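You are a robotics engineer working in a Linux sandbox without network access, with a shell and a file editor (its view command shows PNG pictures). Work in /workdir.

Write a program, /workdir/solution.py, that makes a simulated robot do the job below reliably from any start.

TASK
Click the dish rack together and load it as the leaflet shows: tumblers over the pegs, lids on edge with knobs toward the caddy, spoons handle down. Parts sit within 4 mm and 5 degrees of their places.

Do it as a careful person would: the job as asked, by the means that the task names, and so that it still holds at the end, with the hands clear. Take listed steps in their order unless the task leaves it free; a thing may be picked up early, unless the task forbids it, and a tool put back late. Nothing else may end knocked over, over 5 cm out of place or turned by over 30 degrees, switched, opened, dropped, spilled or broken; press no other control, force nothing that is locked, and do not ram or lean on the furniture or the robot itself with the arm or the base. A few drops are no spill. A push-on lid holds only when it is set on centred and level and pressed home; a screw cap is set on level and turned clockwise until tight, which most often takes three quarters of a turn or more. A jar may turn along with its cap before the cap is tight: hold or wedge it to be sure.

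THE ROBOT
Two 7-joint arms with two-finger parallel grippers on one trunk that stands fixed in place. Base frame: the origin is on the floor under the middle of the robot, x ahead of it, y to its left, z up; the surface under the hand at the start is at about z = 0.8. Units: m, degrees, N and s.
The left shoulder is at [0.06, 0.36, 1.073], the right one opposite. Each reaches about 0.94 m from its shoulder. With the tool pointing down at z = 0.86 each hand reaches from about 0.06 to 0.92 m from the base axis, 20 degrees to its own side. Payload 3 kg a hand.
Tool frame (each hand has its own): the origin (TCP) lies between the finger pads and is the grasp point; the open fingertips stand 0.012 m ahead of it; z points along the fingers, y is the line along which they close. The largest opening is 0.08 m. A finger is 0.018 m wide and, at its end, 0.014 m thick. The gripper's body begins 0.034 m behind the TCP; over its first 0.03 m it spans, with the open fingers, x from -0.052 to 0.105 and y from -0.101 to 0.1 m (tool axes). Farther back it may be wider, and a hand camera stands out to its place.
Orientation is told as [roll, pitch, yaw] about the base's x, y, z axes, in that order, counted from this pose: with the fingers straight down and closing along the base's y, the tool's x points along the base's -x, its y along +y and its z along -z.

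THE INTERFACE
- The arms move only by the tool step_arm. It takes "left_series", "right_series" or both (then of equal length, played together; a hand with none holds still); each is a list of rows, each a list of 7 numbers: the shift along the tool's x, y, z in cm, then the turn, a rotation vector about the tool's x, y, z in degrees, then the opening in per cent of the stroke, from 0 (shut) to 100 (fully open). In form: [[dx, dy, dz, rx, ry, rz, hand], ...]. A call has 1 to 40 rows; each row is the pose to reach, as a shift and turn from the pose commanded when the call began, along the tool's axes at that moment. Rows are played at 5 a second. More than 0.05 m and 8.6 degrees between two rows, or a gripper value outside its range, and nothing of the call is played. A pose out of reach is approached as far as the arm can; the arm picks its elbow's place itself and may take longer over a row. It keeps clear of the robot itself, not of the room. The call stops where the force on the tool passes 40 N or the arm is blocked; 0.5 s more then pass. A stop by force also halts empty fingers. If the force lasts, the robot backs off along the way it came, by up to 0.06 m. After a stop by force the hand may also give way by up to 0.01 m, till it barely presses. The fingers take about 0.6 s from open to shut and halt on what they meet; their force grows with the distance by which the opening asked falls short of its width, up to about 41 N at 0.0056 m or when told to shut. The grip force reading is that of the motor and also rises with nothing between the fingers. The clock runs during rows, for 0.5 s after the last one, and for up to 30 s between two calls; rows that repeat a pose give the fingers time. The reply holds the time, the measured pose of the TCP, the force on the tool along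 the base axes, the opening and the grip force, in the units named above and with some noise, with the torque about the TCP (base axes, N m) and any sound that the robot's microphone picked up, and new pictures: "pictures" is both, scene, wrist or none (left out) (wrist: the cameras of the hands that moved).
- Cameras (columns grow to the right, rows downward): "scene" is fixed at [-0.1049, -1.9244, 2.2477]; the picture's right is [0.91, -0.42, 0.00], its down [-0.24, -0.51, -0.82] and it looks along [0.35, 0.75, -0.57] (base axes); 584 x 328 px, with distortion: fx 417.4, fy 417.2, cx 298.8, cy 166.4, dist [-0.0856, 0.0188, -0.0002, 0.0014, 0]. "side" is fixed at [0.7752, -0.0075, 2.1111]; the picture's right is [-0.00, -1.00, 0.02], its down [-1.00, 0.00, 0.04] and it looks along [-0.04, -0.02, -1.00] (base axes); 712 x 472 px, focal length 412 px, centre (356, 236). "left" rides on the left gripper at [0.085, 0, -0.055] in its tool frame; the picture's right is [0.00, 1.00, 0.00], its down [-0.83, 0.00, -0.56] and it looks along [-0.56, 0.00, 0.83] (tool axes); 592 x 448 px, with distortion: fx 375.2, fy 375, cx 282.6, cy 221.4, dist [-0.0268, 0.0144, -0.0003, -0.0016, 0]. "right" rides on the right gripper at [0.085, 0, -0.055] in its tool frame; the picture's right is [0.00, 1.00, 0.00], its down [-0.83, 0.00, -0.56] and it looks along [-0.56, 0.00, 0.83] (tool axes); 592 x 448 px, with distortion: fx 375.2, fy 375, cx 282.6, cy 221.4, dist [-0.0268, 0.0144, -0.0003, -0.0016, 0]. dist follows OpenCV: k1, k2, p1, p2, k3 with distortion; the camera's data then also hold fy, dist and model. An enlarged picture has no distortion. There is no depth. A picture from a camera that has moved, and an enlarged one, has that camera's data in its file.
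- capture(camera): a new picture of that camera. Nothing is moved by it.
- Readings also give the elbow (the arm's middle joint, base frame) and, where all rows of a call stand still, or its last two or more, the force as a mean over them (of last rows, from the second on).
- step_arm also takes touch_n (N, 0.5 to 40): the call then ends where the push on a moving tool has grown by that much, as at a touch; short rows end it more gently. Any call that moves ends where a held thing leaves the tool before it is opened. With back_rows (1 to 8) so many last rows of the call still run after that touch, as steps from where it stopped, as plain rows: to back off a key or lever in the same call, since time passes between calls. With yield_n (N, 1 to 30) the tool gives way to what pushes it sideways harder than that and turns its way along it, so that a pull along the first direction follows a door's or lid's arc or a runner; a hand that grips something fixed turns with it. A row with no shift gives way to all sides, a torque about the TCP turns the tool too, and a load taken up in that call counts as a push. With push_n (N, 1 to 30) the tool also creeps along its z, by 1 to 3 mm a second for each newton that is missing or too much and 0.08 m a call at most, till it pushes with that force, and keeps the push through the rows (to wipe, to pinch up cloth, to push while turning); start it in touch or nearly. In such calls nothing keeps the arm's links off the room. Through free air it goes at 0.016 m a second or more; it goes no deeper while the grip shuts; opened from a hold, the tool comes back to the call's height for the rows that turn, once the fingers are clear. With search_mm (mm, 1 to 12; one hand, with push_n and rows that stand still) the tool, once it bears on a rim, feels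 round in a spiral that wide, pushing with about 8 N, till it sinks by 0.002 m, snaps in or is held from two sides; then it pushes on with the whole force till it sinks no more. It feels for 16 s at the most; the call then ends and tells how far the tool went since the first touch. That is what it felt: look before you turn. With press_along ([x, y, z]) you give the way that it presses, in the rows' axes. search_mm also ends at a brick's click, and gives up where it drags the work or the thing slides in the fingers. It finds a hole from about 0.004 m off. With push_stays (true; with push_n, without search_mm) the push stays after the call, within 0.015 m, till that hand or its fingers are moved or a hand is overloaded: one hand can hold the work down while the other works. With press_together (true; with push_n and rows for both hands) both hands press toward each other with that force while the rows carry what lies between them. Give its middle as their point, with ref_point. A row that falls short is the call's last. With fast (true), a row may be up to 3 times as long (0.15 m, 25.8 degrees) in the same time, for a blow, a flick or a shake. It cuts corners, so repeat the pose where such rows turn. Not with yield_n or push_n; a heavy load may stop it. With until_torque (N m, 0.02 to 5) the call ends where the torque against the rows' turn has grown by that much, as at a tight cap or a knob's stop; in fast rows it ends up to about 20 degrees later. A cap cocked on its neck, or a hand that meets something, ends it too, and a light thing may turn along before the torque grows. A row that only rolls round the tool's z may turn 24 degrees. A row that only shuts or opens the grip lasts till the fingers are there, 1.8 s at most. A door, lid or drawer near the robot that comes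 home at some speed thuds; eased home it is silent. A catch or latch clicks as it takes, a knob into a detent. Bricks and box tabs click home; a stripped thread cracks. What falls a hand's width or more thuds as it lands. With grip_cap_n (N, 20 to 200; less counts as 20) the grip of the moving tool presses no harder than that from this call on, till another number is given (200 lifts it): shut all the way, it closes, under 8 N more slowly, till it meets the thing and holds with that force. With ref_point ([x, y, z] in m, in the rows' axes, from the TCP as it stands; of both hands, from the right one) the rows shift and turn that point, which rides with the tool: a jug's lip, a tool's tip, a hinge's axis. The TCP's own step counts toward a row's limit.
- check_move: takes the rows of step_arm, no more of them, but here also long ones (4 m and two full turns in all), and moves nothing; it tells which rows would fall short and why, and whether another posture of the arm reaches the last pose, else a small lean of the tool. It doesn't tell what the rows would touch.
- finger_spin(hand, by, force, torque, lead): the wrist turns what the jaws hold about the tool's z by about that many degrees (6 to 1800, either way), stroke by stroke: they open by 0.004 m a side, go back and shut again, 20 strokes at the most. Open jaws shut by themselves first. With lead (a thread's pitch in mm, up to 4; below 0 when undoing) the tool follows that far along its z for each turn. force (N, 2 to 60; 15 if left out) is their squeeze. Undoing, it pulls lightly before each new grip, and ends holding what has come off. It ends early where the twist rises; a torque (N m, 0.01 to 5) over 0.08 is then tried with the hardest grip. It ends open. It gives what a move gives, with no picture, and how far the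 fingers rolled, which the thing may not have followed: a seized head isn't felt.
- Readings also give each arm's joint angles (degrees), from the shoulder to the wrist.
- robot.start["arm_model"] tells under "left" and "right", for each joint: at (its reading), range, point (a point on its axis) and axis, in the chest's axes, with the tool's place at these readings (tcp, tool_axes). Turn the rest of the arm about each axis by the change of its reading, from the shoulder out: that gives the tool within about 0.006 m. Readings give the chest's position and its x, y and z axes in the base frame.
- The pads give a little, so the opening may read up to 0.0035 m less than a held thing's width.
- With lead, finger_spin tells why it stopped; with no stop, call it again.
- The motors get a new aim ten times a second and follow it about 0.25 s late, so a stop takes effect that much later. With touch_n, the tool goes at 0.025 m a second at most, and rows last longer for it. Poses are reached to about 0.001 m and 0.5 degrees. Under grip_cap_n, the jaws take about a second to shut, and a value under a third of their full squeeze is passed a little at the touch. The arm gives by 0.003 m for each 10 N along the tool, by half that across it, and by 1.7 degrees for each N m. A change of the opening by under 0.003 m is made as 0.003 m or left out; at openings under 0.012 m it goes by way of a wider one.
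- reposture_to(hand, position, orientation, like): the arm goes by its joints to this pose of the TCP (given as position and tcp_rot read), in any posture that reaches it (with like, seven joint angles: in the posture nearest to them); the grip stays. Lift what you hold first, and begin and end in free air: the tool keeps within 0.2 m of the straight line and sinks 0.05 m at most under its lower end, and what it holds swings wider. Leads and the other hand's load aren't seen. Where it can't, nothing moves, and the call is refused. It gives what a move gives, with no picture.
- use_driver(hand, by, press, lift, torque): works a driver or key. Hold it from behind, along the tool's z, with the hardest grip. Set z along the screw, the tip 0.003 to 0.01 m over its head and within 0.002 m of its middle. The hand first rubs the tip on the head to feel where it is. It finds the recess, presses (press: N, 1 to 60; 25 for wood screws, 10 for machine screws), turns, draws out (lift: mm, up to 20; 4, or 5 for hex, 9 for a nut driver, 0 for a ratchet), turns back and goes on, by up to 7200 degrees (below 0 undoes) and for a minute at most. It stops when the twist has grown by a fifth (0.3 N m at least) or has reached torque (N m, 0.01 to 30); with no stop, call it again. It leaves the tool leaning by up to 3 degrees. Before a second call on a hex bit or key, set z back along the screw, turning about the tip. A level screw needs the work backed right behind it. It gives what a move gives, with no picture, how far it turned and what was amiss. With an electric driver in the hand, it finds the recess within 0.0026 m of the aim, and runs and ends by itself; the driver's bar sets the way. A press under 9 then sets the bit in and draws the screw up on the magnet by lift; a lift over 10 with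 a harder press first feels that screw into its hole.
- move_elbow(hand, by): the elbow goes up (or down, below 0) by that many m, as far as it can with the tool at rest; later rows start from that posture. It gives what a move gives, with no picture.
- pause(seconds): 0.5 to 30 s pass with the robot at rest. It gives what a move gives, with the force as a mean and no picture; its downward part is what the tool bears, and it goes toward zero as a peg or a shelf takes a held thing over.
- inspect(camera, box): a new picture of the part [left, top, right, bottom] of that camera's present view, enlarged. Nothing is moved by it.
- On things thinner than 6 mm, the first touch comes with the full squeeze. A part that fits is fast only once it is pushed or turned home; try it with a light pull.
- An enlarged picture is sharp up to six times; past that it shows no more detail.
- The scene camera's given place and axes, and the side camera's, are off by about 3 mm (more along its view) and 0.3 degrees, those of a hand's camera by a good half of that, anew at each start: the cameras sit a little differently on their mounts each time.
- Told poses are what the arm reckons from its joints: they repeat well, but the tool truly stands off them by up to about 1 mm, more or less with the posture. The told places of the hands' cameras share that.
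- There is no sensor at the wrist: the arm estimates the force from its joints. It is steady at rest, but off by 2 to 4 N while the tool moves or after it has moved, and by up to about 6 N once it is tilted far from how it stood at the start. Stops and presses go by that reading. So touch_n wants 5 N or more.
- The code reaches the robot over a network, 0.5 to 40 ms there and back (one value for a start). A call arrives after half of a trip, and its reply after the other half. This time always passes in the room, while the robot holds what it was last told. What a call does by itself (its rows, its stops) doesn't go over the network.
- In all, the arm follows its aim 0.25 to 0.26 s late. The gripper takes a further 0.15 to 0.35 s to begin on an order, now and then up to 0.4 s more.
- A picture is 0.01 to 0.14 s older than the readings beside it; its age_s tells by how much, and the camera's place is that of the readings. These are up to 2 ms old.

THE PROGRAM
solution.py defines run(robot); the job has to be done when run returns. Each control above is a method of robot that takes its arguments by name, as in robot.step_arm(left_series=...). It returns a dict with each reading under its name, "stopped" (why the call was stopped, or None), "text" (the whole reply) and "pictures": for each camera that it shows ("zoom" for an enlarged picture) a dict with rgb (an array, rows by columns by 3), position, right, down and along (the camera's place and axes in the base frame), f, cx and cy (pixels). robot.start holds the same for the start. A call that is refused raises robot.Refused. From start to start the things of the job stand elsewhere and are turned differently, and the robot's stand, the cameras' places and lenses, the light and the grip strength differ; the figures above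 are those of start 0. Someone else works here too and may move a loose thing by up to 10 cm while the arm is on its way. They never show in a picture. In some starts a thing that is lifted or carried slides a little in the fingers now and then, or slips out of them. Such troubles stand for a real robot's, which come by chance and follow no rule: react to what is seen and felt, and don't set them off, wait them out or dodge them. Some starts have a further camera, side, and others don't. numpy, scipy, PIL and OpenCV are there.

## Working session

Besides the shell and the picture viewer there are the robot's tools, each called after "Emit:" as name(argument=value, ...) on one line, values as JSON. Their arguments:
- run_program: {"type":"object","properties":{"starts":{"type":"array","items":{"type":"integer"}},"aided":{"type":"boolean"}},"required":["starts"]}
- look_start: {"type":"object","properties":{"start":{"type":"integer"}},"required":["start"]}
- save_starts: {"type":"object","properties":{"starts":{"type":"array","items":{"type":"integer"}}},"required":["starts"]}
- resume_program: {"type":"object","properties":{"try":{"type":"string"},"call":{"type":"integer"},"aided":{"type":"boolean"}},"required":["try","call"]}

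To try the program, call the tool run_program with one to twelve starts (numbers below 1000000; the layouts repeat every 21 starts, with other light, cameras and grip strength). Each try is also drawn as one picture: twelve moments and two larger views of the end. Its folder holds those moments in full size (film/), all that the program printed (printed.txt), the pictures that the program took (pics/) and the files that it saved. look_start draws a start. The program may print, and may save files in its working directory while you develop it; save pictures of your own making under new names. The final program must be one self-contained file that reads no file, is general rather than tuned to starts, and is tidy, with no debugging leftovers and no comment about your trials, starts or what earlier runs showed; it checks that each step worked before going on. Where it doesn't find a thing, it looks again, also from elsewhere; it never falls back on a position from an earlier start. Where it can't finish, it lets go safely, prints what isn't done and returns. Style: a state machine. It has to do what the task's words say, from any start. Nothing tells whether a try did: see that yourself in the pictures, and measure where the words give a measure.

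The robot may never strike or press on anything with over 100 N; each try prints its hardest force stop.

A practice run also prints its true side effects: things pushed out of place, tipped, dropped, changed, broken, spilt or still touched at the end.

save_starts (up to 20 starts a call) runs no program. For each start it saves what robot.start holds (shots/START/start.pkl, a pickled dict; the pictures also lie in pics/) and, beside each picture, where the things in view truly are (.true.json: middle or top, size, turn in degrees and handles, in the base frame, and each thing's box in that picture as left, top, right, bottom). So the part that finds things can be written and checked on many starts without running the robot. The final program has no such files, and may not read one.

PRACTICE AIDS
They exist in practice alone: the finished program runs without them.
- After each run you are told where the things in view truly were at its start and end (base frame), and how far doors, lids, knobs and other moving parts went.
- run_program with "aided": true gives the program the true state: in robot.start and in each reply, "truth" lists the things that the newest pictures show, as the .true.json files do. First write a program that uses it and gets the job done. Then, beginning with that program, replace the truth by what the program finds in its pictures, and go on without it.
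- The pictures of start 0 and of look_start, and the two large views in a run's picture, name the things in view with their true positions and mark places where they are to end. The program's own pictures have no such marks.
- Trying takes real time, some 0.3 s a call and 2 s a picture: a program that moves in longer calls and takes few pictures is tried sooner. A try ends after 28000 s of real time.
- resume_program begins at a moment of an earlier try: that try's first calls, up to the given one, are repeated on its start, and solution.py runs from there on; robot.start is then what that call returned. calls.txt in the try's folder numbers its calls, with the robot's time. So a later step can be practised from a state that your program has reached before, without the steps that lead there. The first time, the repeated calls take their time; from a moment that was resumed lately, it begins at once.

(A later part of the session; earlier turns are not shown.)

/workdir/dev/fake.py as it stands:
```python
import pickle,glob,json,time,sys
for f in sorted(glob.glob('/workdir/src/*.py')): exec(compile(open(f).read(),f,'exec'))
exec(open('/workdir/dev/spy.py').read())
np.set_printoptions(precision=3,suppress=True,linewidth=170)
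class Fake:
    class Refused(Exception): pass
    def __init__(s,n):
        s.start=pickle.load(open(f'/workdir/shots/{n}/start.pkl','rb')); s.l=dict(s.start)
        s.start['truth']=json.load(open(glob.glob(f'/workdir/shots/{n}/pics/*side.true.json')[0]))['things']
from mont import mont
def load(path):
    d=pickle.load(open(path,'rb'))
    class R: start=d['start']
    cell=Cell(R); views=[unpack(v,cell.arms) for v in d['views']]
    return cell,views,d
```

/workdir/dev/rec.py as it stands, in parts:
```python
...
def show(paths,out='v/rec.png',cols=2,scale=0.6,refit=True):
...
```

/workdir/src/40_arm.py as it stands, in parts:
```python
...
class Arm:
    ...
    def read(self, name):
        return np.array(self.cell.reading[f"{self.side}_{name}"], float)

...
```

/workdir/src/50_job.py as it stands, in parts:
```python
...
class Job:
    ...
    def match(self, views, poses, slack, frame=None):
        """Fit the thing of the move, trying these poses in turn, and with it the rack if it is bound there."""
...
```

Emit:
run_program(starts=[0,1,2,3,5,10], aided=true)

```text
start 0: the program ran to its end; ended at 462 s after 255 calls; force stops 0; side effects: none; picture: runs/036_start0/film.png
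truly, at the start (base frame, m): rack base middle [0.881, -0.001, 0.829], turned -80.0 degrees; small tumbler middle [0.469, -0.372, 0.844], turned -93.0 degrees; small tumbler middle [0.465, -0.477, 0.844], turned -93.0 degrees; small tumbler middle [0.46, -0.582, 0.844], turned -93.0 degrees; small tumbler middle [0.564, -0.376, 0.844], turned -93.0 degrees; small tumbler middle [0.56, -0.481, 0.844], turned -93.0 degrees; small tumbler middle [0.555, -0.586, 0.844], turned -93.0 degrees; rack basket middle [0.877, 0.356, 0.837], turned -93.0 degrees; large washed lid middle [0.858, -0.404, 0.823], turned -93.0 degrees; large washed lid middle [0.85, -0.589, 0.823], turned -93.0 degrees; small washed lid middle [0.691, -0.432, 0.823], turned -83.0 degrees; small washed lid middle [0.686, -0.594, 0.823], turned 11.0 degrees; spoon caddy middle [0.5, 0.463, 0.842], turned 51.0 degrees; red-handled spoon middle [0.528, 0.023, 0.805], turned 96.0 degrees; red-handled spoon middle [0.484, -0.047, 0.805], turned 91.0 degrees; red-handled spoon middle [0.545, -0.102, 0.805], turned 94.0 degrees
truly, at the end (base frame, m): rack base middle [0.763, -0.053, 0.829], turned -6.0 degrees; small tumbler middle [0.469, -0.372, 0.844], turned -93.0 degrees; small tumbler middle [0.465, -0.477, 0.844], turned -93.0 degrees; small tumbler middle [0.46, -0.582, 0.844], turned -93.0 degrees; small tumbler middle [0.564, -0.376, 0.844], turned -93.0 degrees; small tumbler middle [0.56, -0.481, 0.844], turned -93.0 degrees; small tumbler middle [0.555, -0.586, 0.844], turned -93.0 degrees; rack basket middle [0.877, 0.358, 0.837], turned -93.0 degrees; large washed lid middle [0.858, -0.404, 0.823], turned -93.0 degrees; large washed lid middle [0.85, -0.589, 0.823], turned -93.0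 degrees; small washed lid middle [0.691, -0.432, 0.823], turned -83.0 degrees; small washed lid middle [0.686, -0.594, 0.823], turned 11.0 degrees; spoon caddy middle [0.5, 0.463, 0.842], turned 51.0 degrees; red-handled spoon middle [0.528, 0.023, 0.805], turned 96.0 degrees; red-handled spoon middle [0.484, -0.047, 0.805], turned 91.0 degrees; red-handled spoon middle [0.545, -0.102, 0.805], turned 94.0 degrees
survey 1 missing []
DROP end panel 1 leg 2/2 share 0.68 [733.1 148.3 1014.3]
carry: the panel has left the hand
survey 2 missing []
#102 end panel 1 HAND l28/19 scoop65 [762.6 181.2 852.4] [601.5 -106.5 989.5]
#110 end panel 1 grasp: the jaws missed the panel
survey 3 missing []
#161 end panel 1 align: the rack is no longer where it was
survey 4 missing []
#208 end panel 1 HAND l19/20 scoop55 [765.9 175.0 823.0] [648.0 10.4 1024.2]
#214 end panel 1 approach: the hand met something on its way to the panel
survey 5 missing []
Not done: end panel 1, end panel 2, tumbler 1, tumbler 2, tumbler 3, tumbler 4, tumbler 5, tumbler 6, basket, lid 1, lid 2, lid 3, lid 4, caddy, spoon 1, spoon 2, spoon 3, spoon 4, spoon 5
calls 255 sim 462.0 real 827

start 1: the program ran to its end; ended at 424 s after 250 calls; force stops 0; side effects: none; picture: runs/036_start1/film.png
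truly, at the start (base frame, m): rack base middle [0.874, -0.021, 0.829], turned -97.0 degrees; small tumbler middle [0.469, -0.418, 0.844], turned -91.0 degrees; small tumbler middle [0.468, -0.523, 0.844], turned -91.0 degrees; small tumbler middle [0.467, -0.628, 0.844], turned -91.0 degrees; small tumbler middle [0.564, -0.419, 0.844], turned -91.0 degrees; small tumbler middle [0.563, -0.524, 0.844], turned -91.0 degrees; small tumbler middle [0.562, -0.629, 0.844], turned -91.0 degrees; rack basket middle [0.831, 0.325, 0.837], turned -174.0 degrees; large washed lid middle [0.859, -0.438, 0.823], turned -91.0 degrees; large washed lid middle [0.857, -0.623, 0.823], turned -91.0 degrees; small washed lid middle [0.692, -0.324, 0.822], turned 110.0 degrees; small washed lid middle [0.687, -0.606, 0.823], turned -91.0 degrees; spoon caddy middle [0.572, 0.456, 0.842], turned -94.0 degrees; red-handled spoon middle [0.518, 0.041, 0.805], turned 89.0 degrees; red-handled spoon middle [0.54, -0.039, 0.805], turned 82.0 degrees; red-handled spoon middle [0.5, -0.111, 0.805], turned 95.0 degrees
truly, at the end (base frame, m): rack base middle [0.759, -0.068, 0.829], turned 176.0 degrees; small tumbler middle [0.469, -0.418, 0.844], turned -91.0 degrees; small tumbler middle [0.468, -0.523, 0.844], turned -91.0 degrees; small tumbler middle [0.467, -0.628, 0.844], turned -91.0 degrees; small tumbler middle [0.564, -0.419, 0.844], turned -91.0 degrees; small tumbler middle [0.563, -0.524, 0.844], turned -91.0 degrees; small tumbler middle [0.562, -0.629, 0.844], turned -91.0 degrees; rack basket middle [0.831, 0.325, 0.837], turned -174.0 degrees; large washed lid middle [0.859, -0.438, 0.823], turned -91.0 degrees; large washed lid middle [0.857, -0.623, 0.823], turned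 -91.0 degrees; small washed lid middle [0.692, -0.324, 0.822], turned 110.0 degrees; small washed lid middle [0.687, -0.606, 0.823], turned -91.0 degrees; spoon caddy middle [0.572, 0.456, 0.842], turned -94.0 degrees; red-handled spoon middle [0.518, 0.04, 0.805], turned 92.0 degrees; red-handled spoon middle [0.54, -0.039, 0.805], turned 82.0 degrees; red-handled spoon middle [0.5, -0.111, 0.805], turned 95.0 degrees
survey 1 missing []
DROP end panel 2 leg 1/4 share 0.68 [572.0 96.5 992.9]
carry: the panel has left the hand
survey 2 missing ['spoon']
survey 3 missing []
#174 end panel 2 choose: no arm can bring a panel to its seat
survey 4 missing []
#212 end panel 2 choose: no arm can bring a panel to its seat
survey 5 missing ['spoon']
Not done: end panel 2, tumbler 1, tumbler 2, tumbler 3, tumbler 4, tumbler 5, tumbler 6, basket, lid 1, lid 2, lid 3, lid 4, caddy, spoon 1, spoon 2, spoon 3, spoon 4, spoon 5
calls 250 sim 424.1 real 812

start 2: the program ran to its end; ended at 467 s after 284 calls; force stops 0; side effects: none; picture: runs/036_start2/film.png
truly, at the start (base frame, m): rack base middle [0.745, -0.072, 0.829], turned 171.0 degrees; small tumbler middle [0.46, -0.369, 0.844], turned -91.0 degrees; small tumbler middle [0.458, -0.474, 0.844], turned -91.0 degrees; small tumbler middle [0.456, -0.579, 0.844], turned -91.0 degrees; small tumbler middle [0.555, -0.371, 0.844], turned -91.0 degrees; small tumbler middle [0.553, -0.476, 0.844], turned -91.0 degrees; small tumbler middle [0.551, -0.581, 0.844], turned -91.0 degrees; rack basket middle [0.904, 0.353, 0.837], turned -160.0 degrees; large washed lid middle [0.849, -0.391, 0.823], turned -91.0 degrees; large washed lid middle [0.846, -0.576, 0.823], turned -91.0 degrees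; small washed lid middle [0.679, -0.393, 0.823], turned -91.0 degrees; small washed lid middle [0.684, -0.633, 0.823], turned 10.0 degrees; spoon caddy middle [0.606, 0.473, 0.842], turned 0.0 degrees; red-handled spoon middle [0.486, 0.096, 0.805], turned 83.0 degrees; red-handled spoon middle [0.512, 0.024, 0.805], turned 95.0 degrees; red-handled spoon middle [0.512, -0.044, 0.805], turned 89.0 degrees
truly, at the end (base frame, m): rack base middle [0.766, -0.093, 0.829], turned -177.0 degrees; small tumbler middle [0.46, -0.369, 0.844], turned -91.0 degrees; small tumbler middle [0.458, -0.474, 0.844], turned -91.0 degrees; small tumbler middle [0.456, -0.579, 0.844], turned -91.0 degrees; small tumbler middle [0.555, -0.371, 0.844], turned -91.0 degrees; small tumbler middle [0.553, -0.476, 0.844], turned -91.0 degrees; small tumbler middle [0.551, -0.581, 0.844], turned -91.0 degrees; rack basket middle [0.904, 0.353, 0.837], turned -160.0 degrees; large washed lid middle [0.849, -0.391, 0.823], turned -91.0 degrees; large washed lid middle [0.846, -0.576, 0.823], turned -91.0 degrees; small washed lid middle [0.679, -0.393, 0.823], turned -91.0 degrees; small washed lid middle [0.684, -0.633, 0.823], turned 10.0 degrees; spoon caddy middle [0.606, 0.473, 0.842], turned 0.0 degrees; red-handled spoon middle [0.486, 0.096, 0.805], turned 83.0 degrees; red-handled spoon middle [0.512, 0.024, 0.805], turned 95.0 degrees; red-handled spoon middle [0.512, -0.044, 0.805], turned 89.0 degrees
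survey 1 missing []
DROP end panel 1 leg 1/1 share 0.14 [642.6 289.2 998.9]
carry: the panel has left the hand
survey 2 missing ['panel']
survey 3 missing []
#138 end panel 1 HAND l39/11 scoop55 [653.0 213.9 824.5] [690.1 70.7 1019.3]
#165 end panel 1 carry: the right arm refuses every way
survey 4 missing []
#211 end panel 1 l9/2 [525.5 305.4 876.3] [758.5 76.8 829.0]
Not done: tumbler 1, tumbler 2, tumbler 3, tumbler 4, tumbler 5, tumbler 6, basket, lid 1, lid 2, lid 3, lid 4, caddy, spoon 1, spoon 2, spoon 3, spoon 4, spoon 5
calls 278 sim 467.1 real 822

start 3: the program ran to its end; ended at 524 s after 319 calls; force stops 0; side effects: none; picture: runs/036_start3/film.png
truly, at the start (base frame, m): rack base middle [0.797, -0.098, 0.829], turned -163.0 degrees; small tumbler middle [0.467, -0.405, 0.844], turned -91.0 degrees; small tumbler middle [0.464, -0.51, 0.844], turned -91.0 degrees; small tumbler middle [0.461, -0.615, 0.844], turned -91.0 degrees; small tumbler middle [0.562, -0.408, 0.844], turned -91.0 degrees; small tumbler middle [0.559, -0.513, 0.844], turned -91.0 degrees; small tumbler middle [0.556, -0.618, 0.844], turned -91.0 degrees; rack basket middle [0.726, 0.358, 0.837], turned 177.0 degrees; large washed lid middle [0.856, -0.43, 0.823], turned -91.0 degrees; large washed lid middle [0.851, -0.615, 0.823], turned -91.0 degrees; small washed lid middle [0.686, -0.431, 0.823], turned -91.0 degrees; small washed lid middle [0.682, -0.596, 0.823], turned -91.0 degrees; spoon caddy middle [0.517, 0.431, 0.842], turned -63.0 degrees; red-handled spoon middle [0.5, 0.044, 0.805], turned 92.0 degrees; red-handled spoon middle [0.526, -0.021, 0.805], turned 100.0 degrees; red-handled spoon middle [0.516, -0.099, 0.805], turned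 99.0 degrees
truly, at the end (base frame, m): rack base middle [0.76, -0.101, 0.829], turned 180.0 degrees; small tumbler middle [0.467, -0.405, 0.844], turned -91.0 degrees; small tumbler middle [0.464, -0.51, 0.844], turned -91.0 degrees; small tumbler middle [0.461, -0.615, 0.844], turned -91.0 degrees; small tumbler middle [0.562, -0.408, 0.844], turned -91.0 degrees; small tumbler middle [0.559, -0.513, 0.844], turned -91.0 degrees; small tumbler middle [0.556, -0.618, 0.844], turned -91.0 degrees; rack basket middle [0.725, 0.386, 0.837], turned 179.0 degrees; large washed lid middle [0.856, -0.43, 0.823], turned -91.0 degrees; large washed lid middle [0.851, -0.615, 0.823], turned -91.0 degrees; small washed lid middle [0.686, -0.431, 0.823], turned -91.0 degrees; small washed lid middle [0.682, -0.596, 0.823], turned -91.0 degrees; spoon caddy middle [0.517, 0.431, 0.842], turned -63.0 degrees; red-handled spoon middle [0.5, 0.044, 0.805], turned 92.0 degrees; red-handled spoon middle [0.526, -0.021, 0.805], turned 100.0 degrees; red-handled spoon middle [0.516, -0.099, 0.805], turned 99.0 degrees
survey 1 missing []
DROP end panel 1 leg 2/2 share 0.48 [659.5 118.9 1026.6]
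carry: the panel has left the hand
survey 2 missing []
#101 end panel 1 l10/8 scoop65 [701.9 105.4 826.2] [761.0 68.1 829.0]
#115 end panel 1 align: the panel isn't seen where it should be
survey 3 missing []
#184 jam end panel 1
#193 jam end panel 1
#202 jam end panel 1
#211 jam end panel 1
#220 jam end panel 1
#228 end panel 1 insert: the panel doesn't go into its seat
survey 4 missing ['panel']
survey 5 missing []
Not done: end panel 1, end panel 2, tumbler 1, tumbler 2, tumbler 3, tumbler 4, tumbler 5, tumbler 6, basket, lid 1, lid 2, lid 3, lid 4, caddy, spoon 1, spoon 2, spoon 3, spoon 4, spoon 5
calls 318 sim 524.0 real 958

start 5: the program ran to its end; ended at 467 s after 271 calls; force stops 0; side effects: none; picture: runs/036_start5/film.png
truly, at the start (base frame, m): rack base middle [0.813, -0.056, 0.829], turned -79.0 degrees; small tumbler middle [0.463, -0.438, 0.844], turned -87.0 degrees; small tumbler middle [0.468, -0.543, 0.844], turned -87.0 degrees; small tumbler middle [0.473, -0.648, 0.844], turned -87.0 degrees; small tumbler middle [0.557, -0.433, 0.844], turned -87.0 degrees; small tumbler middle [0.563, -0.538, 0.844], turned -87.0 degrees; small tumbler middle [0.568, -0.643, 0.844], turned -87.0 degrees; rack basket middle [0.944, 0.342, 0.837], turned -57.0 degrees; large washed lid middle [0.848, -0.325, 0.822], turned 7.0 degrees; large washed lid middle [0.867, -0.663, 0.823], turned -171.0 degrees; small washed lid middle [0.683, -0.447, 0.823], turned -87.0 degrees; small washed lid middle [0.675, -0.626, 0.823], turned -175.0 degrees; spoon caddy middle [0.494, 0.451, 0.842], turned 52.0 degrees; red-handled spoon middle [0.495, 0.025, 0.805], turned 98.0 degrees; red-handled spoon middle [0.52, -0.048, 0.805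], turned 94.0 degrees; red-handled spoon middle [0.507, -0.115, 0.805], turned 88.0 degrees
truly, at the end (base frame, m): rack base middle [0.759, -0.049, 0.829], turned 0.0 degrees; small tumbler middle [0.463, -0.438, 0.844], turned -87.0 degrees; small tumbler middle [0.468, -0.543, 0.844], turned -87.0 degrees; small tumbler middle [0.473, -0.648, 0.844], turned -87.0 degrees; small tumbler middle [0.557, -0.433, 0.844], turned -87.0 degrees; small tumbler middle [0.563, -0.538, 0.844], turned -87.0 degrees; small tumbler middle [0.568, -0.643, 0.844], turned -87.0 degrees; rack basket middle [0.946, 0.343, 0.837], turned -57.0 degrees; large washed lid middle [0.848, -0.325, 0.822], turned 7.0 degrees; large washed lid middle [0.867, -0.663, 0.823], turned -171.0 degrees; small washed lid middle [0.683, -0.447, 0.823], turned -87.0 degrees; small washed lid middle [0.675, -0.626, 0.823], turned -175.0 degrees; spoon caddy middle [0.494, 0.451, 0.842], turned 52.0 degrees; red-handled spoon middle [0.495, 0.025, 0.805], turned 98.0 degrees; red-handled spoon middle [0.52, -0.048, 0.805], turned 94.0 degrees; red-handled spoon middle [0.507, -0.115, 0.805], turned 88.0 degrees
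survey 1 missing []
DROP end panel 1 leg 1/1 share 0.49 [693.3 171.8 1002.4]
carry: the panel has left the hand
survey 2 missing []
#100 end panel 1 HAND l32/13 scoop65 [705.8 157.3 832.3] [675.7 41.1 985.0]
#115 end panel 1 hand_over: the panel isn't seen where it should be
survey 3 missing []
#195 end panel 2 choose: no arm can bring a panel to its seat
survey 4 missing []
#233 end panel 2 choose: no arm can bring a panel to its seat
survey 5 missing []
Not done: end panel 2, tumbler 1, tumbler 2, tumbler 3, tumbler 4, tumbler 5, tumbler 6, basket, lid 1, lid 2, lid 3, lid 4, caddy, spoon 1, spoon 2, spoon 3, spoon 4, spoon 5
calls 271 sim 467.2 real 823

start 10: the program ran to its end; ended at 487 s after 276 calls; force stops 0; side effects: none; picture: runs/036_start10/film.png
truly, at the start (base frame, m): rack base middle [0.833, -0.039, 0.829], turned -104.0 degrees; small tumbler middle [0.45, -0.44, 0.844], turned -90.0 degrees; small tumbler middle [0.451, -0.545, 0.844], turned -90.0 degrees; small tumbler middle [0.452, -0.65, 0.844], turned -90.0 degrees; small tumbler middle [0.545, -0.44, 0.844], turned -90.0 degrees; small tumbler middle [0.546, -0.545, 0.844], turned -90.0 degrees; small tumbler middle [0.547, -0.65, 0.844], turned -90.0 degrees; rack basket middle [0.845, 0.35, 0.837], turned -176.0 degrees; large washed lid middle [0.861, -0.334, 0.822], turned -86.0 degrees; large washed lid middle [0.842, -0.637, 0.823], turned -90.0 degrees; small washed lid middle [0.7, -0.361, 0.823], turned 1.0 degrees; small washed lid middle [0.672, -0.624, 0.823], turned -90.0 degrees; spoon caddy middle [0.543, 0.402, 0.842], turned 81.0 degrees; red-handled spoon middle [0.508, 0.029, 0.805], turned 94.0 degrees; red-handled spoon middle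 [0.523, -0.045, 0.805], turned 95.0 degrees; red-handled spoon middle [0.525, -0.11, 0.805], turned 85.0 degrees
truly, at the end (base frame, m): rack base middle [0.761, -0.06, 0.829], turned -176.0 degrees; small tumbler middle [0.45, -0.44, 0.844], turned -90.0 degrees; small tumbler middle [0.451, -0.545, 0.844], turned -90.0 degrees; small tumbler middle [0.452, -0.65, 0.844], turned -90.0 degrees; small tumbler middle [0.545, -0.44, 0.844], turned -90.0 degrees; small tumbler middle [0.546, -0.545, 0.844], turned -90.0 degrees; small tumbler middle [0.547, -0.65, 0.844], turned -90.0 degrees; rack basket middle [0.845, 0.35, 0.837], turned -176.0 degrees; large washed lid middle [0.861, -0.334, 0.822], turned -86.0 degrees; large washed lid middle [0.842, -0.637, 0.823], turned -90.0 degrees; small washed lid middle [0.7, -0.361, 0.823], turned 1.0 degrees; small washed lid middle [0.672, -0.624, 0.823], turned -90.0 degrees; spoon caddy middle [0.543, 0.402, 0.842], turned 81.0 degrees; red-handled spoon middle [0.508, 0.032, 0.805], turned 96.0 degrees; red-handled spoon middle [0.523, -0.045, 0.805], turned 95.0 degrees; red-handled spoon middle [0.524, -0.105, 0.805], turned 88.0 degrees
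survey 1 missing []
DROP end panel 2 leg 1/2 share 0.89 [555.2 84.9 1115.4]
  #93 heard: thud
carry: the panel has left the hand
survey 2 missing ['spoon']
survey 3 missing []
#172 end panel 2 HAND l19/13 scoop65 [586.6 -125.0 827.0] [646.0 -11.8 1073.3]
#187 end panel 2 hand_over: the panel isn't seen where it should be
survey 4 missing ['spoon']
survey 5 missing ['spoon']
Not done: end panel 2, tumbler 1, tumbler 2, tumbler 3, tumbler 4, tumbler 5, tumbler 6, basket, lid 1, lid 2, lid 3, lid 4, caddy, spoon 1, spoon 2, spoon 3, spoon 4, spoon 5
calls 276 sim 487.0 real 950
```

```bash
cd /workdir && cat > dev/seg.sh <<'EOF'
# seg.sh RUN a b
awk -v a="$2" -v b="$3" 'match($0,/#[0-9]+ /){n=substr($0,RSTART+1,RLENGTH-2)+0} n>=a && n<=b {print}' runs/$1/log.txt | cut -c1-${4:-200} | grep -v '^mat\['
EOF
bash dev/seg.sh 036_start2 138 168; bash dev/seg.sh 036_start5 100 116;  bash dev/seg.sh 036_start10 172 188; bash dev/seg.sh 036_start0 102 110;  bash dev/seg.sh 036_start0 208 214; bash dev/seg.sh 036_start3 101 115
```

```text
  #138 t=247.2 r repo p=[0.3213, -0.5799, 1.2487] r=[0.1, -10.0, -39.8] F=[-0.9, 0.5, 0.2] w=0.0799
survey 3 missing []
STATE choose end panel 1
#138 end panel 1 HAND l39/11 scoop55 [653.0 213.9 824.5] [690.1 70.7 1019.3]
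STATE approach end panel 1
  #139 t=257.8 r repo p=[0.3215, -0.5798, 1.2488] r=[0.1, -9.9, -39.8] F=[-1.1, 0.5, 0.1] w=0.0799
  #140 t=261.5 l repo p=[0.6853, 0.342, 0.9308] r=[-27.3, 8.0, -21.7] F=[-2.0, 1.6, 0.1] w=0.0799
    fit@141 approach panel [0.1 -0.6 -0.4] [0.1 -0.3 -0.2] s=0.91 n=81
  #142 t=262.7 l step p=[0.666, 0.3148, 0.8741] r=[-27.3, 8.0, -21.7] F=[-1.8, 1.4, 0.6] w=0.049
    fit@143 approach panel [0.1 -0.7 -0.3] [0.1 -0.1 0.0] s=0.90 n=75
  #144 t=264.6 l step p=[0.6573, 0.3013, 0.8426] r=[-27.7, 7.8, -21.8] F=[-1.9, 2.2, 0.3] w=0.049
STATE grasp end panel 1
  #145 t=266.2 l step p=[0.6582, 0.3002, 0.8458] r=[-30.0, 6.7, -22.6] F=[-2.5, -0.4, 5.8] w=0.0358
  #146 t=269.9 l step p=[0.6413, 0.1937, 0.9918] r=[-27.4, 7.7, -22.0] F=[-0.5, 0.4, -0.8] w=0.0101
  #147 t=270.7 l step p=[0.6418, 0.1934, 1.0025] r=[-27.4, 7.7, -22.0] F=[0.1, 0.4, -1.9] w=0.0101
  #148 t=271.6 l step p=[0.6422, 0.1938, 1.0444] r=[-27.4, 7.7, -22.0] F=[-0.4, -0.5, -1.5] w=0.0101
STATE carry end panel 1
  #149 t=274.0 l repo p=[0.6598, 0.1429, 1.0711] r=[-97.7, 55.4, -14.4] F=[-0.9, -0.1, -2.5] w=0.0101
STATE hand_over end panel 1
  #150 t=276.9 r repo p=[0.6079, -0.0891, 1.1205] r=[62.7, 50.5, -38.2] F=[-0.5, -0.5, 0.6] w=0.0799
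    fit@151 hand_over panel [-0.7 -2.6 -2.7] [1.2 5.1 -0.2] s=0.33 n=4
    fit@151 hand_over panel [-2.9 -4.9 -3.5] [1.0 4.9 0.2] s=0.40 n=5
    fit@151 hand_over panel [-0.9 -2.7 -1.4] [1.0 4.2 -0.4] s=0.38 n=3
    fit@151 hand_over panel [-2.7 -4.9 -3.6] [1.0 9.0 0.2] s=0.38 n=2
    fit@151 hand_over panel [1.9 -2.9 0.9] [1.0 5.3 -0.8] s=0.36 n=8
    fit@151 hand_over panel [0.2 1.0 -1.7] [1.3 -0.5 1.4] s=0.78 n=6
  #153 t=279.3 r step p=[0.6278, -0.0242, 1.0973] r=[65.1, 51.0, -36.1] F=[-0.1, 0.3, 0.7] w=0.0337
    fit@154 hand_over panel [-0.5 0.7 -1.8] [0.1 -0.4 -0.2] s=0.77 n=28
    fit@154 hand_over panel [-1.3 0.9 -2.9] [0.3 3.9 -0.2] s=0.73 n=32
    fit@154 hand_over panel [-0.0 0.6 -1.4] [0.1 -4.9 -0.2] s=0.79 n=35
    fit@154 hand_over panel [-1.2 0.9 -2.2] [0.3 8.1 -0.1] s=0.69 n=28
    fit@154 hand_over panel [0.6 0.6 -1.7] [0.1 -7.7 -0.2] s=0.77 n=28
    fit@154 hand_over panel [-0.7 0.2 -1.9] [0.1 -0.4 -0.1] s=0.75 n=19
  #156 t=281.9 r step p=[0.6374, 0.0087, 1.0885] r=[64.5, 51.4, -36.6] F=[-1.3, 0.6, 0.3] w=0.0337
  #157 t=283.0 r step p=[0.6371, 0.0097, 1.0881] r=[64.3, 51.3, -36.6] F=[-1.8, 0.4, 0.0] w=0.0101
  #158 t=284.1 l step p=[0.6601, 0.1428, 1.0714] r=[-98.0, 55.3, -14.4] F=[-0.4, -0.4, -1.7] w=0.0259
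  #159 t=286.4 l step p=[0.6731, 0.2405, 1.0632] r=[-98.0, 55.3, -14.4] F=[-3.0, -0.1, -0.9] w=0.0259
  #160 t=287.9 l step p=[0.6731, 0.2405, 1.0631] r=[-98.0, 55.3, -14.4] F=[-3.0, -0.1, -0.9] w=0.0797
  #161 t=290.8 l repo p=[0.3719, 0.4984, 1.249] r=[0.0, -10.2, 24.0] F=[-0.5, 0.6, 0.2] w=0.0797
STATE carry end panel 1
  REFUSED reposture_to it found no way there; nothing moved
  #162 t=292.2 r repo p=[0.6821, 0.0312, 1.0742] r=[64.4, 51.4, -36.7] F=[-1.8, 0.6, 0.1] w=0.0101
  REFUSED reposture_to it found no way there; nothing moved
  #163 t=293.4 r repo p=[0.7049, 0.0422, 1.023] r=[64.3, 51.4, -36.7] F=[-1.7, 0.6, 0.2] w=0.0101
  REFUSED reposture_to it found no way there; nothing moved
  #164 t=294.4 r repo p=[0.7164, 0.0484, 0.9975] r=[64.4, 51.4, -36.7] F=[-0.7, 1.3, 1.9] w=0.0101
  REFUSED reposture_to it found no way there; nothing moved
  #165 t=296.0 r repo p=[0.6025, 0.0342, 0.991] r=[42.2, 28.3, -31.4] F=[0.9, 0.9, -0.9] w=0.0101
  REFUSED reposture_to it found no way there; nothing moved
  REFUSED reposture_to it found no way there; nothing moved
TROUBLE the right arm refuses every way
STATE recover end panel 1
STATE carry end panel 1
  #166 t=299.7 r repo p=[0.5862, -0.1552, 0.9751] r=[17.2, 6.2, 53.3] F=[-1.6, 0.9, 0.5] w=0.0101
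  #167 t=302.3 r repo p=[0.5353, 0.1692, 0.991] r=[0.0, 29.9, 149.8] F=[-1.0, -0.7, 1.8] w=0.0101
STATE set_down end panel 1
    fit@168 set_down panel [-0.2 -0.8 0.6] [-0.3 -1.3 0.0] s=0.90 n=1
  #100 t=162.8 r repo p=[0.3214, -0.5793, 1.2484] r=[0.1, -10.1, -40.1] F=[-0.7, -0.3, 0.5] w=0.0801
survey 2 missing []
STATE choose end panel 1
#100 end panel 1 HAND l32/13 scoop65 [705.8 157.3 832.3] [675.7 41.1 985.0]
STATE approach end panel 1
  #101 t=193.5 r repo p=[0.3217, -0.5794, 1.2486] r=[0.0, -10.0, -39.9] F=[-0.6, -0.3, 0.6] w=0.0801
  #102 t=196.7 l repo p=[0.6547, 0.1634, 1.1031] r=[-14.3, -3.1, -125.6] F=[-1.0, 0.2, -1.6] w=0.0797
  #103 t=198.5 l repo p=[0.7485, 0.0511, 0.9385] r=[-18.8, -0.9, -173.8] F=[-0.9, -0.1, -1.0] w=0.0797
    fit@104 approach panel [-1.2 -0.1 -0.3] [0.0 -0.0 0.2] s=0.89 n=81
  #105 t=199.8 l step p=[0.7435, 0.0711, 0.8766] r=[-19.0, -0.4, -173.7] F=[-0.7, -1.0, -2.1] w=0.0668
    fit@106 approach panel [-0.1 0.0 -0.3] [0.1 0.0 0.1] s=0.88 n=83
  #107 t=201.8 l step p=[0.7425, 0.084, 0.8437] r=[-18.7, -0.8, -173.2] F=[-0.4, -2.2, 0.4] w=0.0668
STATE grasp end panel 1
  #108 t=203.7 l step p=[0.7445, 0.0866, 0.8548] r=[-22.1, -1.4, -174.3] F=[6.1, 0.8, 14.5] w=0.0401
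  #109 t=207.8 l step p=[0.7269, 0.2134, 1.0093] r=[-18.9, -0.8, -173.4] F=[-0.7, -1.8, -3.3] w=0.01
  #110 t=208.5 l step p=[0.727, 0.2134, 1.0193] r=[-18.9, -0.8, -173.4] F=[-0.3, -2.1, -3.7] w=0.01
  #111 t=209.4 l step p=[0.7272, 0.2136, 1.0618] r=[-18.9, -0.9, -173.4] F=[-1.4, -1.9, -2.3] w=0.01
STATE carry end panel 1
  #112 t=213.2 l repo p=[0.6412, 0.0485, 1.1212] r=[10.1, -13.5, -58.7] F=[-0.8, 0.3, -0.8] w=0.01
STATE hand_over end panel 1
  #113 t=216.6 r repo p=[0.7367, -0.094, 1.1288] r=[19.6, 59.6, -39.0] F=[-0.6, 2.8, -0.6] w=0.0801
    fit@114 hand_over panel [0.5 0.7 0.1] [-1.4 -0.2 0.2] s=0.08 n=3
    fit@114 hand_over panel [-1.8 0.8 0.6] [-1.3 -1.3 1.4] s=0.08 n=7
    fit@114 hand_over panel [-0.5 0.4 -0.4] [-1.5 0.3 0.3] s=0.09 n=1
    fit@114 hand_over panel [-0.2 0.5 0.1] [-1.2 -0.0 1.6] s=0.08 n=7
    fit@114 hand_over panel [0.0 -0.7 0.3] [-2.1 -0.2 -0.5] s=0.08 n=1
    fit@114 hand_over panel [0.2 -0.1 -0.5] [-0.4 0.5 -0.2] s=0.08 n=2
TROUBLE the panel isn't seen where it should be
STATE recover end panel 1
  #116 t=218.5 r step p=[0.7367, -0.0945, 1.1287] r=[19.7, 59.6, -39.0] F=[-0.5, 2.9, -0.7] w=0.034
  #172 t=282.6 r repo p=[0.3214, -0.5794, 1.2487] r=[0.1, -10.1, -39.8] F=[1.2, -0.3, 0.3] w=0.0801
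survey 3 missing []
STATE choose end panel 2
#172 end panel 2 HAND l19/13 scoop65 [586.6 -125.0 827.0] [646.0 -11.8 1073.3]
STATE approach end panel 2
  #173 t=313.4 r repo p=[0.3214, -0.5794, 1.2487] r=[0.0, -10.0, -40.2] F=[1.0, -0.4, 0.3] w=0.0801
  #174 t=316.0 l repo p=[0.5954, -0.0455, 0.9692] r=[-21.5, -6.8, -13.6] F=[0.4, -0.3, 0.7] w=0.0801
  #175 t=317.0 l repo p=[0.5953, -0.0456, 0.9256] r=[-21.5, -6.8, -14.1] F=[-0.2, 1.0, 1.2] w=0.0801
    fit@176 approach panel [-0.0 -0.8 -0.5] [-0.1 -0.2 -0.1] s=0.77 n=46
    fit@176 approach panel [1.1 -1.8 -2.6] [-0.9 -0.5 -0.1] s=0.91 n=56
  #177 t=318.4 l step p=[0.5963, -0.0715, 0.8624] r=[-22.3, -7.4, -13.6] F=[1.0, 0.1, -1.6] w=0.0668
    fit@178 approach panel [-1.1 1.5 0.4] [-0.0 0.0 -0.1] s=0.91 n=87
  #179 t=320.3 l step p=[0.5964, -0.0835, 0.8305] r=[-22.2, -7.4, -14.1] F=[0.7, 0.5, 0.5] w=0.0668
STATE grasp end panel 2
  #180 t=325.9 l step p=[0.5982, -0.086, 0.8405] r=[-25.7, -8.4, -14.4] F=[-1.7, -0.1, 14.9] w=0.0403
  #181 t=328.8 l step p=[0.5675, -0.1525, 0.9407] r=[-22.4, -7.4, -14.3] F=[-0.3, 0.8, -1.1] w=0.0101
  #182 t=329.5 l step p=[0.5678, -0.1524, 0.9501] r=[-22.4, -7.3, -14.4] F=[1.5, -0.4, -0.8] w=0.0101
  #183 t=330.4 l step p=[0.5682, -0.1523, 0.9935] r=[-22.4, -7.4, -14.3] F=[0.6, 0.4, -0.7] w=0.0101
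STATE carry end panel 2
  #184 t=332.9 l repo p=[0.6481, 0.0021, 1.0725] r=[-98.1, 55.1, -14.6] F=[1.1, -2.3, -0.4] w=0.0101
STATE hand_over end panel 2
  #185 t=335.7 r repo p=[0.6034, -0.2158, 1.1114] r=[62.7, 50.9, -38.4] F=[-0.5, -0.3, 3.5] w=0.0801
    fit@186 hand_over panel [-0.1 -3.0 1.3] [-1.1 -3.1 1.3] s=0.17 n=1
    fit@186 hand_over panel [0.0 -2.9 1.0] [-1.3 -0.9 1.4] s=0.17 n=2
    fit@186 hand_over panel [-0.5 -1.9 1.0] [0.0 -5.2 1.2] s=0.05 n=1
    fit@186 hand_over panel [0.4 -2.9 0.3] [-1.4 2.7 1.5] s=0.18 n=2
    fit@186 hand_over panel [0.2 2.6 -1.3] [0.1 -2.1 -1.9] s=0.08 n=4
    fit@186 hand_over panel [0.2 -4.6 -3.8] [-2.9 -0.4 -0.1] s=0.24 n=4
TROUBLE the panel isn't seen where it should be
STATE recover end panel 2
  #188 t=337.6 r step p=[0.6034, -0.216, 1.1115] r=[62.7, 50.8, -38.4] F=[-0.4, -0.4, 3.4] w=0.0336
  #102 t=167.5 r repo p=[0.3209, -0.5797, 1.2489] r=[0.0, -10.1, -40.0] F=[1.1, 1.6, 0.7] w=0.0801
survey 2 missing []
STATE choose end panel 1
#102 end panel 1 HAND l28/19 scoop65 [762.6 181.2 852.4] [601.5 -106.5 989.5]
STATE approach end panel 1
  #103 t=198.2 r repo p=[0.3213, -0.5797, 1.249] r=[0.0, -10.0, -39.9] F=[0.9, 1.6, 0.8] w=0.0801
  #104 t=201.1 l repo p=[0.6811, 0.2004, 0.9593] r=[-8.2, -13.1, 34.1] F=[0.0, -0.4, -0.1] w=0.0796
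    fit@105 approach panel [0.3 0.3 -0.0] [-0.2 -0.1 -0.1] s=0.93 n=84
  #106 t=202.3 l step p=[0.6973, 0.2013, 0.8969] r=[-8.6, -13.2, 34.2] F=[-0.3, -1.2, 0.1] w=0.0667
    fit@107 approach panel [-0.2 -0.0 0.3] [-0.1 0.1 -0.1] s=0.83 n=79
  #108 t=204.3 l step p=[0.7064, 0.2021, 0.8622] r=[-8.5, -13.2, 34.2] F=[0.1, 0.6, -0.1] w=0.0667
STATE grasp end panel 1
  #109 t=209.8 l step p=[0.7091, 0.1985, 0.8743] r=[-12.8, -14.1, 34.2] F=[-0.6, -3.2, 15.3] w=0.0411
  #110 t=213.5 l step p=[0.765, 0.07, 0.9811] r=[-8.3, -12.8, 33.8] F=[-0.7, 1.5, -1.7] w=0.0163
TROUBLE the jaws missed the panel
STATE recover end panel 1
  #208 t=370.1 r repo p=[0.3221, -0.5793, 1.249] r=[-0.1, -9.8, -40.2] F=[-1.5, 4.4, -0.5] w=0.0801
survey 4 missing []
STATE choose end panel 1
#208 end panel 1 HAND l19/20 scoop55 [765.9 175.0 823.0] [648.0 10.4 1024.2]
STATE approach end panel 1
  #209 t=400.8 r repo p=[0.3221, -0.5794, 1.249] r=[-0.1, -9.9, -40.2] F=[-1.5, 4.4, -0.6] w=0.0801
  #210 t=404.0 l repo p=[0.7576, 0.1264, 0.9392] r=[20.2, -0.6, -9.5] F=[0.7, 0.0, 0.2] w=0.0799
    fit@211 approach panel [0.1 0.4 -0.2] [-0.1 -0.1 -0.1] s=0.96 n=92
  #212 t=405.2 l step p=[0.7578, 0.1264, 0.8748] r=[20.1, -1.1, -9.9] F=[-0.2, -0.3, 1.4] w=0.0488
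    fit@213 approach panel [0.1 0.1 -0.0] [0.0 -0.1 -0.0] s=0.95 n=88
  #214 t=407.2 l step p=[0.758, 0.1263, 0.8531] r=[19.6, -1.1, -9.8] F=[0.8, -0.2, 0.9] w=0.0488 stopped in row 1 (left hand): the force on the tool changed by as much as was asked; the commanded pose
TROUBLE the hand met something on its way to the panel
STATE recover end panel 1
  #101 t=162.3 r repo p=[0.3212, -0.5796, 1.2487] r=[0.2, -10.1, -39.9] F=[0.6, 0.2, 0.3] w=0.0799
survey 2 missing []
STATE choose end panel 1
#101 end panel 1 l10/8 scoop65 [701.9 105.4 826.2] [761.0 68.1 829.0]
STATE approach end panel 1
  #102 t=193.0 r repo p=[0.3216, -0.5794, 1.2488] r=[0.1, -10.0, -39.8] F=[0.5, 0.2, 0.4] w=0.0799
  #103 t=196.2 l repo p=[0.7014, 0.0656, 0.9432] r=[6.5, -0.1, -0.6] F=[0.4, 0.4, 0.3] w=0.0799
    fit@104 approach panel [-0.9 -0.1 -0.0] [-0.1 -0.0 0.0] s=0.99 n=96
  #105 t=197.4 l step p=[0.7008, 0.0654, 0.8785] r=[6.4, -0.2, -1.1] F=[1.0, -0.3, 0.4] w=0.067
    fit@106 approach panel [0.2 0.0 0.1] [0.0 -0.0 -0.1] s=0.99 n=94
  #107 t=199.4 l step p=[0.7005, 0.0662, 0.8449] r=[6.1, -0.4, -0.7] F=[-0.4, 1.4, 3.4] w=0.0667
STATE grasp end panel 1
  #108 t=204.9 l step p=[0.7011, 0.0645, 0.8504] r=[8.3, -0.7, -0.8] F=[-0.6, -1.7, 11.9] w=0.0454
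  #109 t=207.8 l step p=[0.7019, 0.1647, 0.9342] r=[6.7, -0.7, -0.7] F=[1.8, -0.3, 2.1] w=0.0098
  #110 t=208.7 l step p=[0.7014, 0.1647, 0.9427] r=[6.4, -0.5, -0.7] F=[1.1, 0.0, -0.3] w=0.0098
  #111 t=209.6 l step p=[0.7016, 0.1644, 0.9857] r=[6.4, -0.5, -0.7] F=[1.0, -0.3, -1.8] w=0.0098
STATE carry end panel 1
  #112 t=211.3 l repo p=[0.7613, 0.0681, 1.0017] r=[0.2, 0.0, -0.2] F=[1.3, 0.0, -1.9] w=0.0098
STATE align end panel 1
  #113 t=214.3 r repo p=[0.621, -0.1784, 1.151] r=[0.1, -20.9, 59.9] F=[0.2, 0.4, -0.4] w=0.0799
    fit@114 align panel [1.7 -1.5 2.4] [1.8 1.1 -0.9] s=0.14 n=9 | base [-1.0 0.3 0.4] [0.0 -0.1 0.0] s=0.85 n=70
    fit@114 align panel [-0.4 -1.0 0.8] [0.5 -0.1 -0.4] s=0.05 n=2 | base [-1.0 0.3 0.4] [-0.0 -0.1 0.0] s=0.86 n=71
    fit@114 align panel [-0.1 -1.6 -3.0] [1.7 -0.2 -0.5] s=0.14 n=7 | base [-0.9 0.2 0.3] [-0.0 -0.1 0.0] s=0.85 n=69
    fit@114 align panel [-1.7 2.5 4.1] [-0.0 0.4 0.8] s=0.19 n=6 | base [-1.0 0.3 0.4] [-0.0 -0.1 0.0] s=0.91 n=82
    fit@114 align panel [1.1 -0.7 -0.1] [0.2 0.2 -0.7] s=0.08 n=2 | base [-0.9 0.3 0.3] [-0.0 -0.1 0.0] s=0.85 n=68
    fit@114 align panel [1.0 -0.1 -0.1] [0.1 -0.3 0.0] s=0.16 n=11 | base [-0.9 0.3 0.3] [-0.0 -0.1 0.0] s=0.85 n=69
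TROUBLE the panel isn't seen where it should be
STATE recover end panel 1
```

```bash
cd /workdir && export OMP_NUM_THREADS=1 && cat > /tmp/s.py <<'EOF'
exec(open('/workdir/dev/rec.py').read())
show([glob.glob(f'runs/036_start{s}/rec/{n:04d}_*')[0] for s,n in ((2,151),(5,114),(10,186),(3,114))],cols=4,scale=0.34,refit=False)
EOF
python /tmp/s.py
```

```text
(no output)
```

View /workdir/v/rec.png

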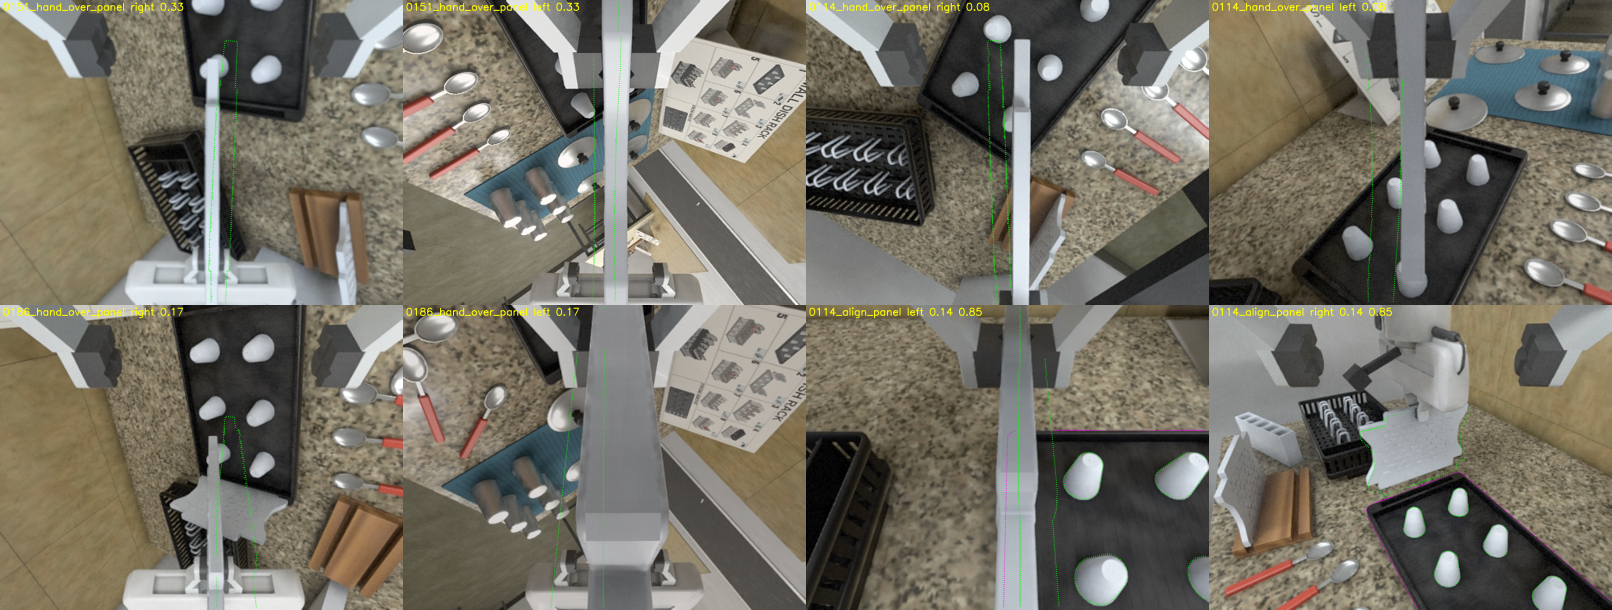

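```bash
cd /workdir && sed -n '160,175p' runs/036_start2/calls.txt | cut -c1-420; grep -h REFUSED runs/03[1-6]_*/log.txt | sort | uniq -c; grep -c REFUSED runs/03[1-6]_*/log.txt | grep -v ':0'
```

```text
160 287.9 s step_arm
161 290.8 s reposture_to
162 292.2 s reposture_to
163 293.4 s reposture_to
164 294.4 s reposture_to
165 296.0 s reposture_to
166 299.7 s reposture_to
167 302.3 s reposture_to
168 302.3 s capture
169 304.0 s step_arm
170 306.5 s step_arm
171 308.0 s step_arm
172 309.5 s step_arm
173 310.8 s step_arm
174 312.6 s reposture_to
175 315.1 s reposture_to
     46   REFUSED reposture_to it found no way there; nothing moved
runs/031_start0/log.txt:13
runs/031_start1/log.txt:2
runs/031_start19/log.txt:2
runs/031_start20/log.txt:3
runs/031_start23/log.txt:2
runs/031_start25/log.txt:2
runs/031_start26/log.txt:7
runs/031_start31/log.txt:1
runs/031_start35/log.txt:1
runs/031_start8/log.txt:2
runs/032_start12/log.txt:1
runs/032_start2/log.txt:1
runs/035_start12/log.txt:1
runs/035_start5/log.txt:1
runs/036_start2/log.txt:6
runs/036_start3/log.txt:1
```

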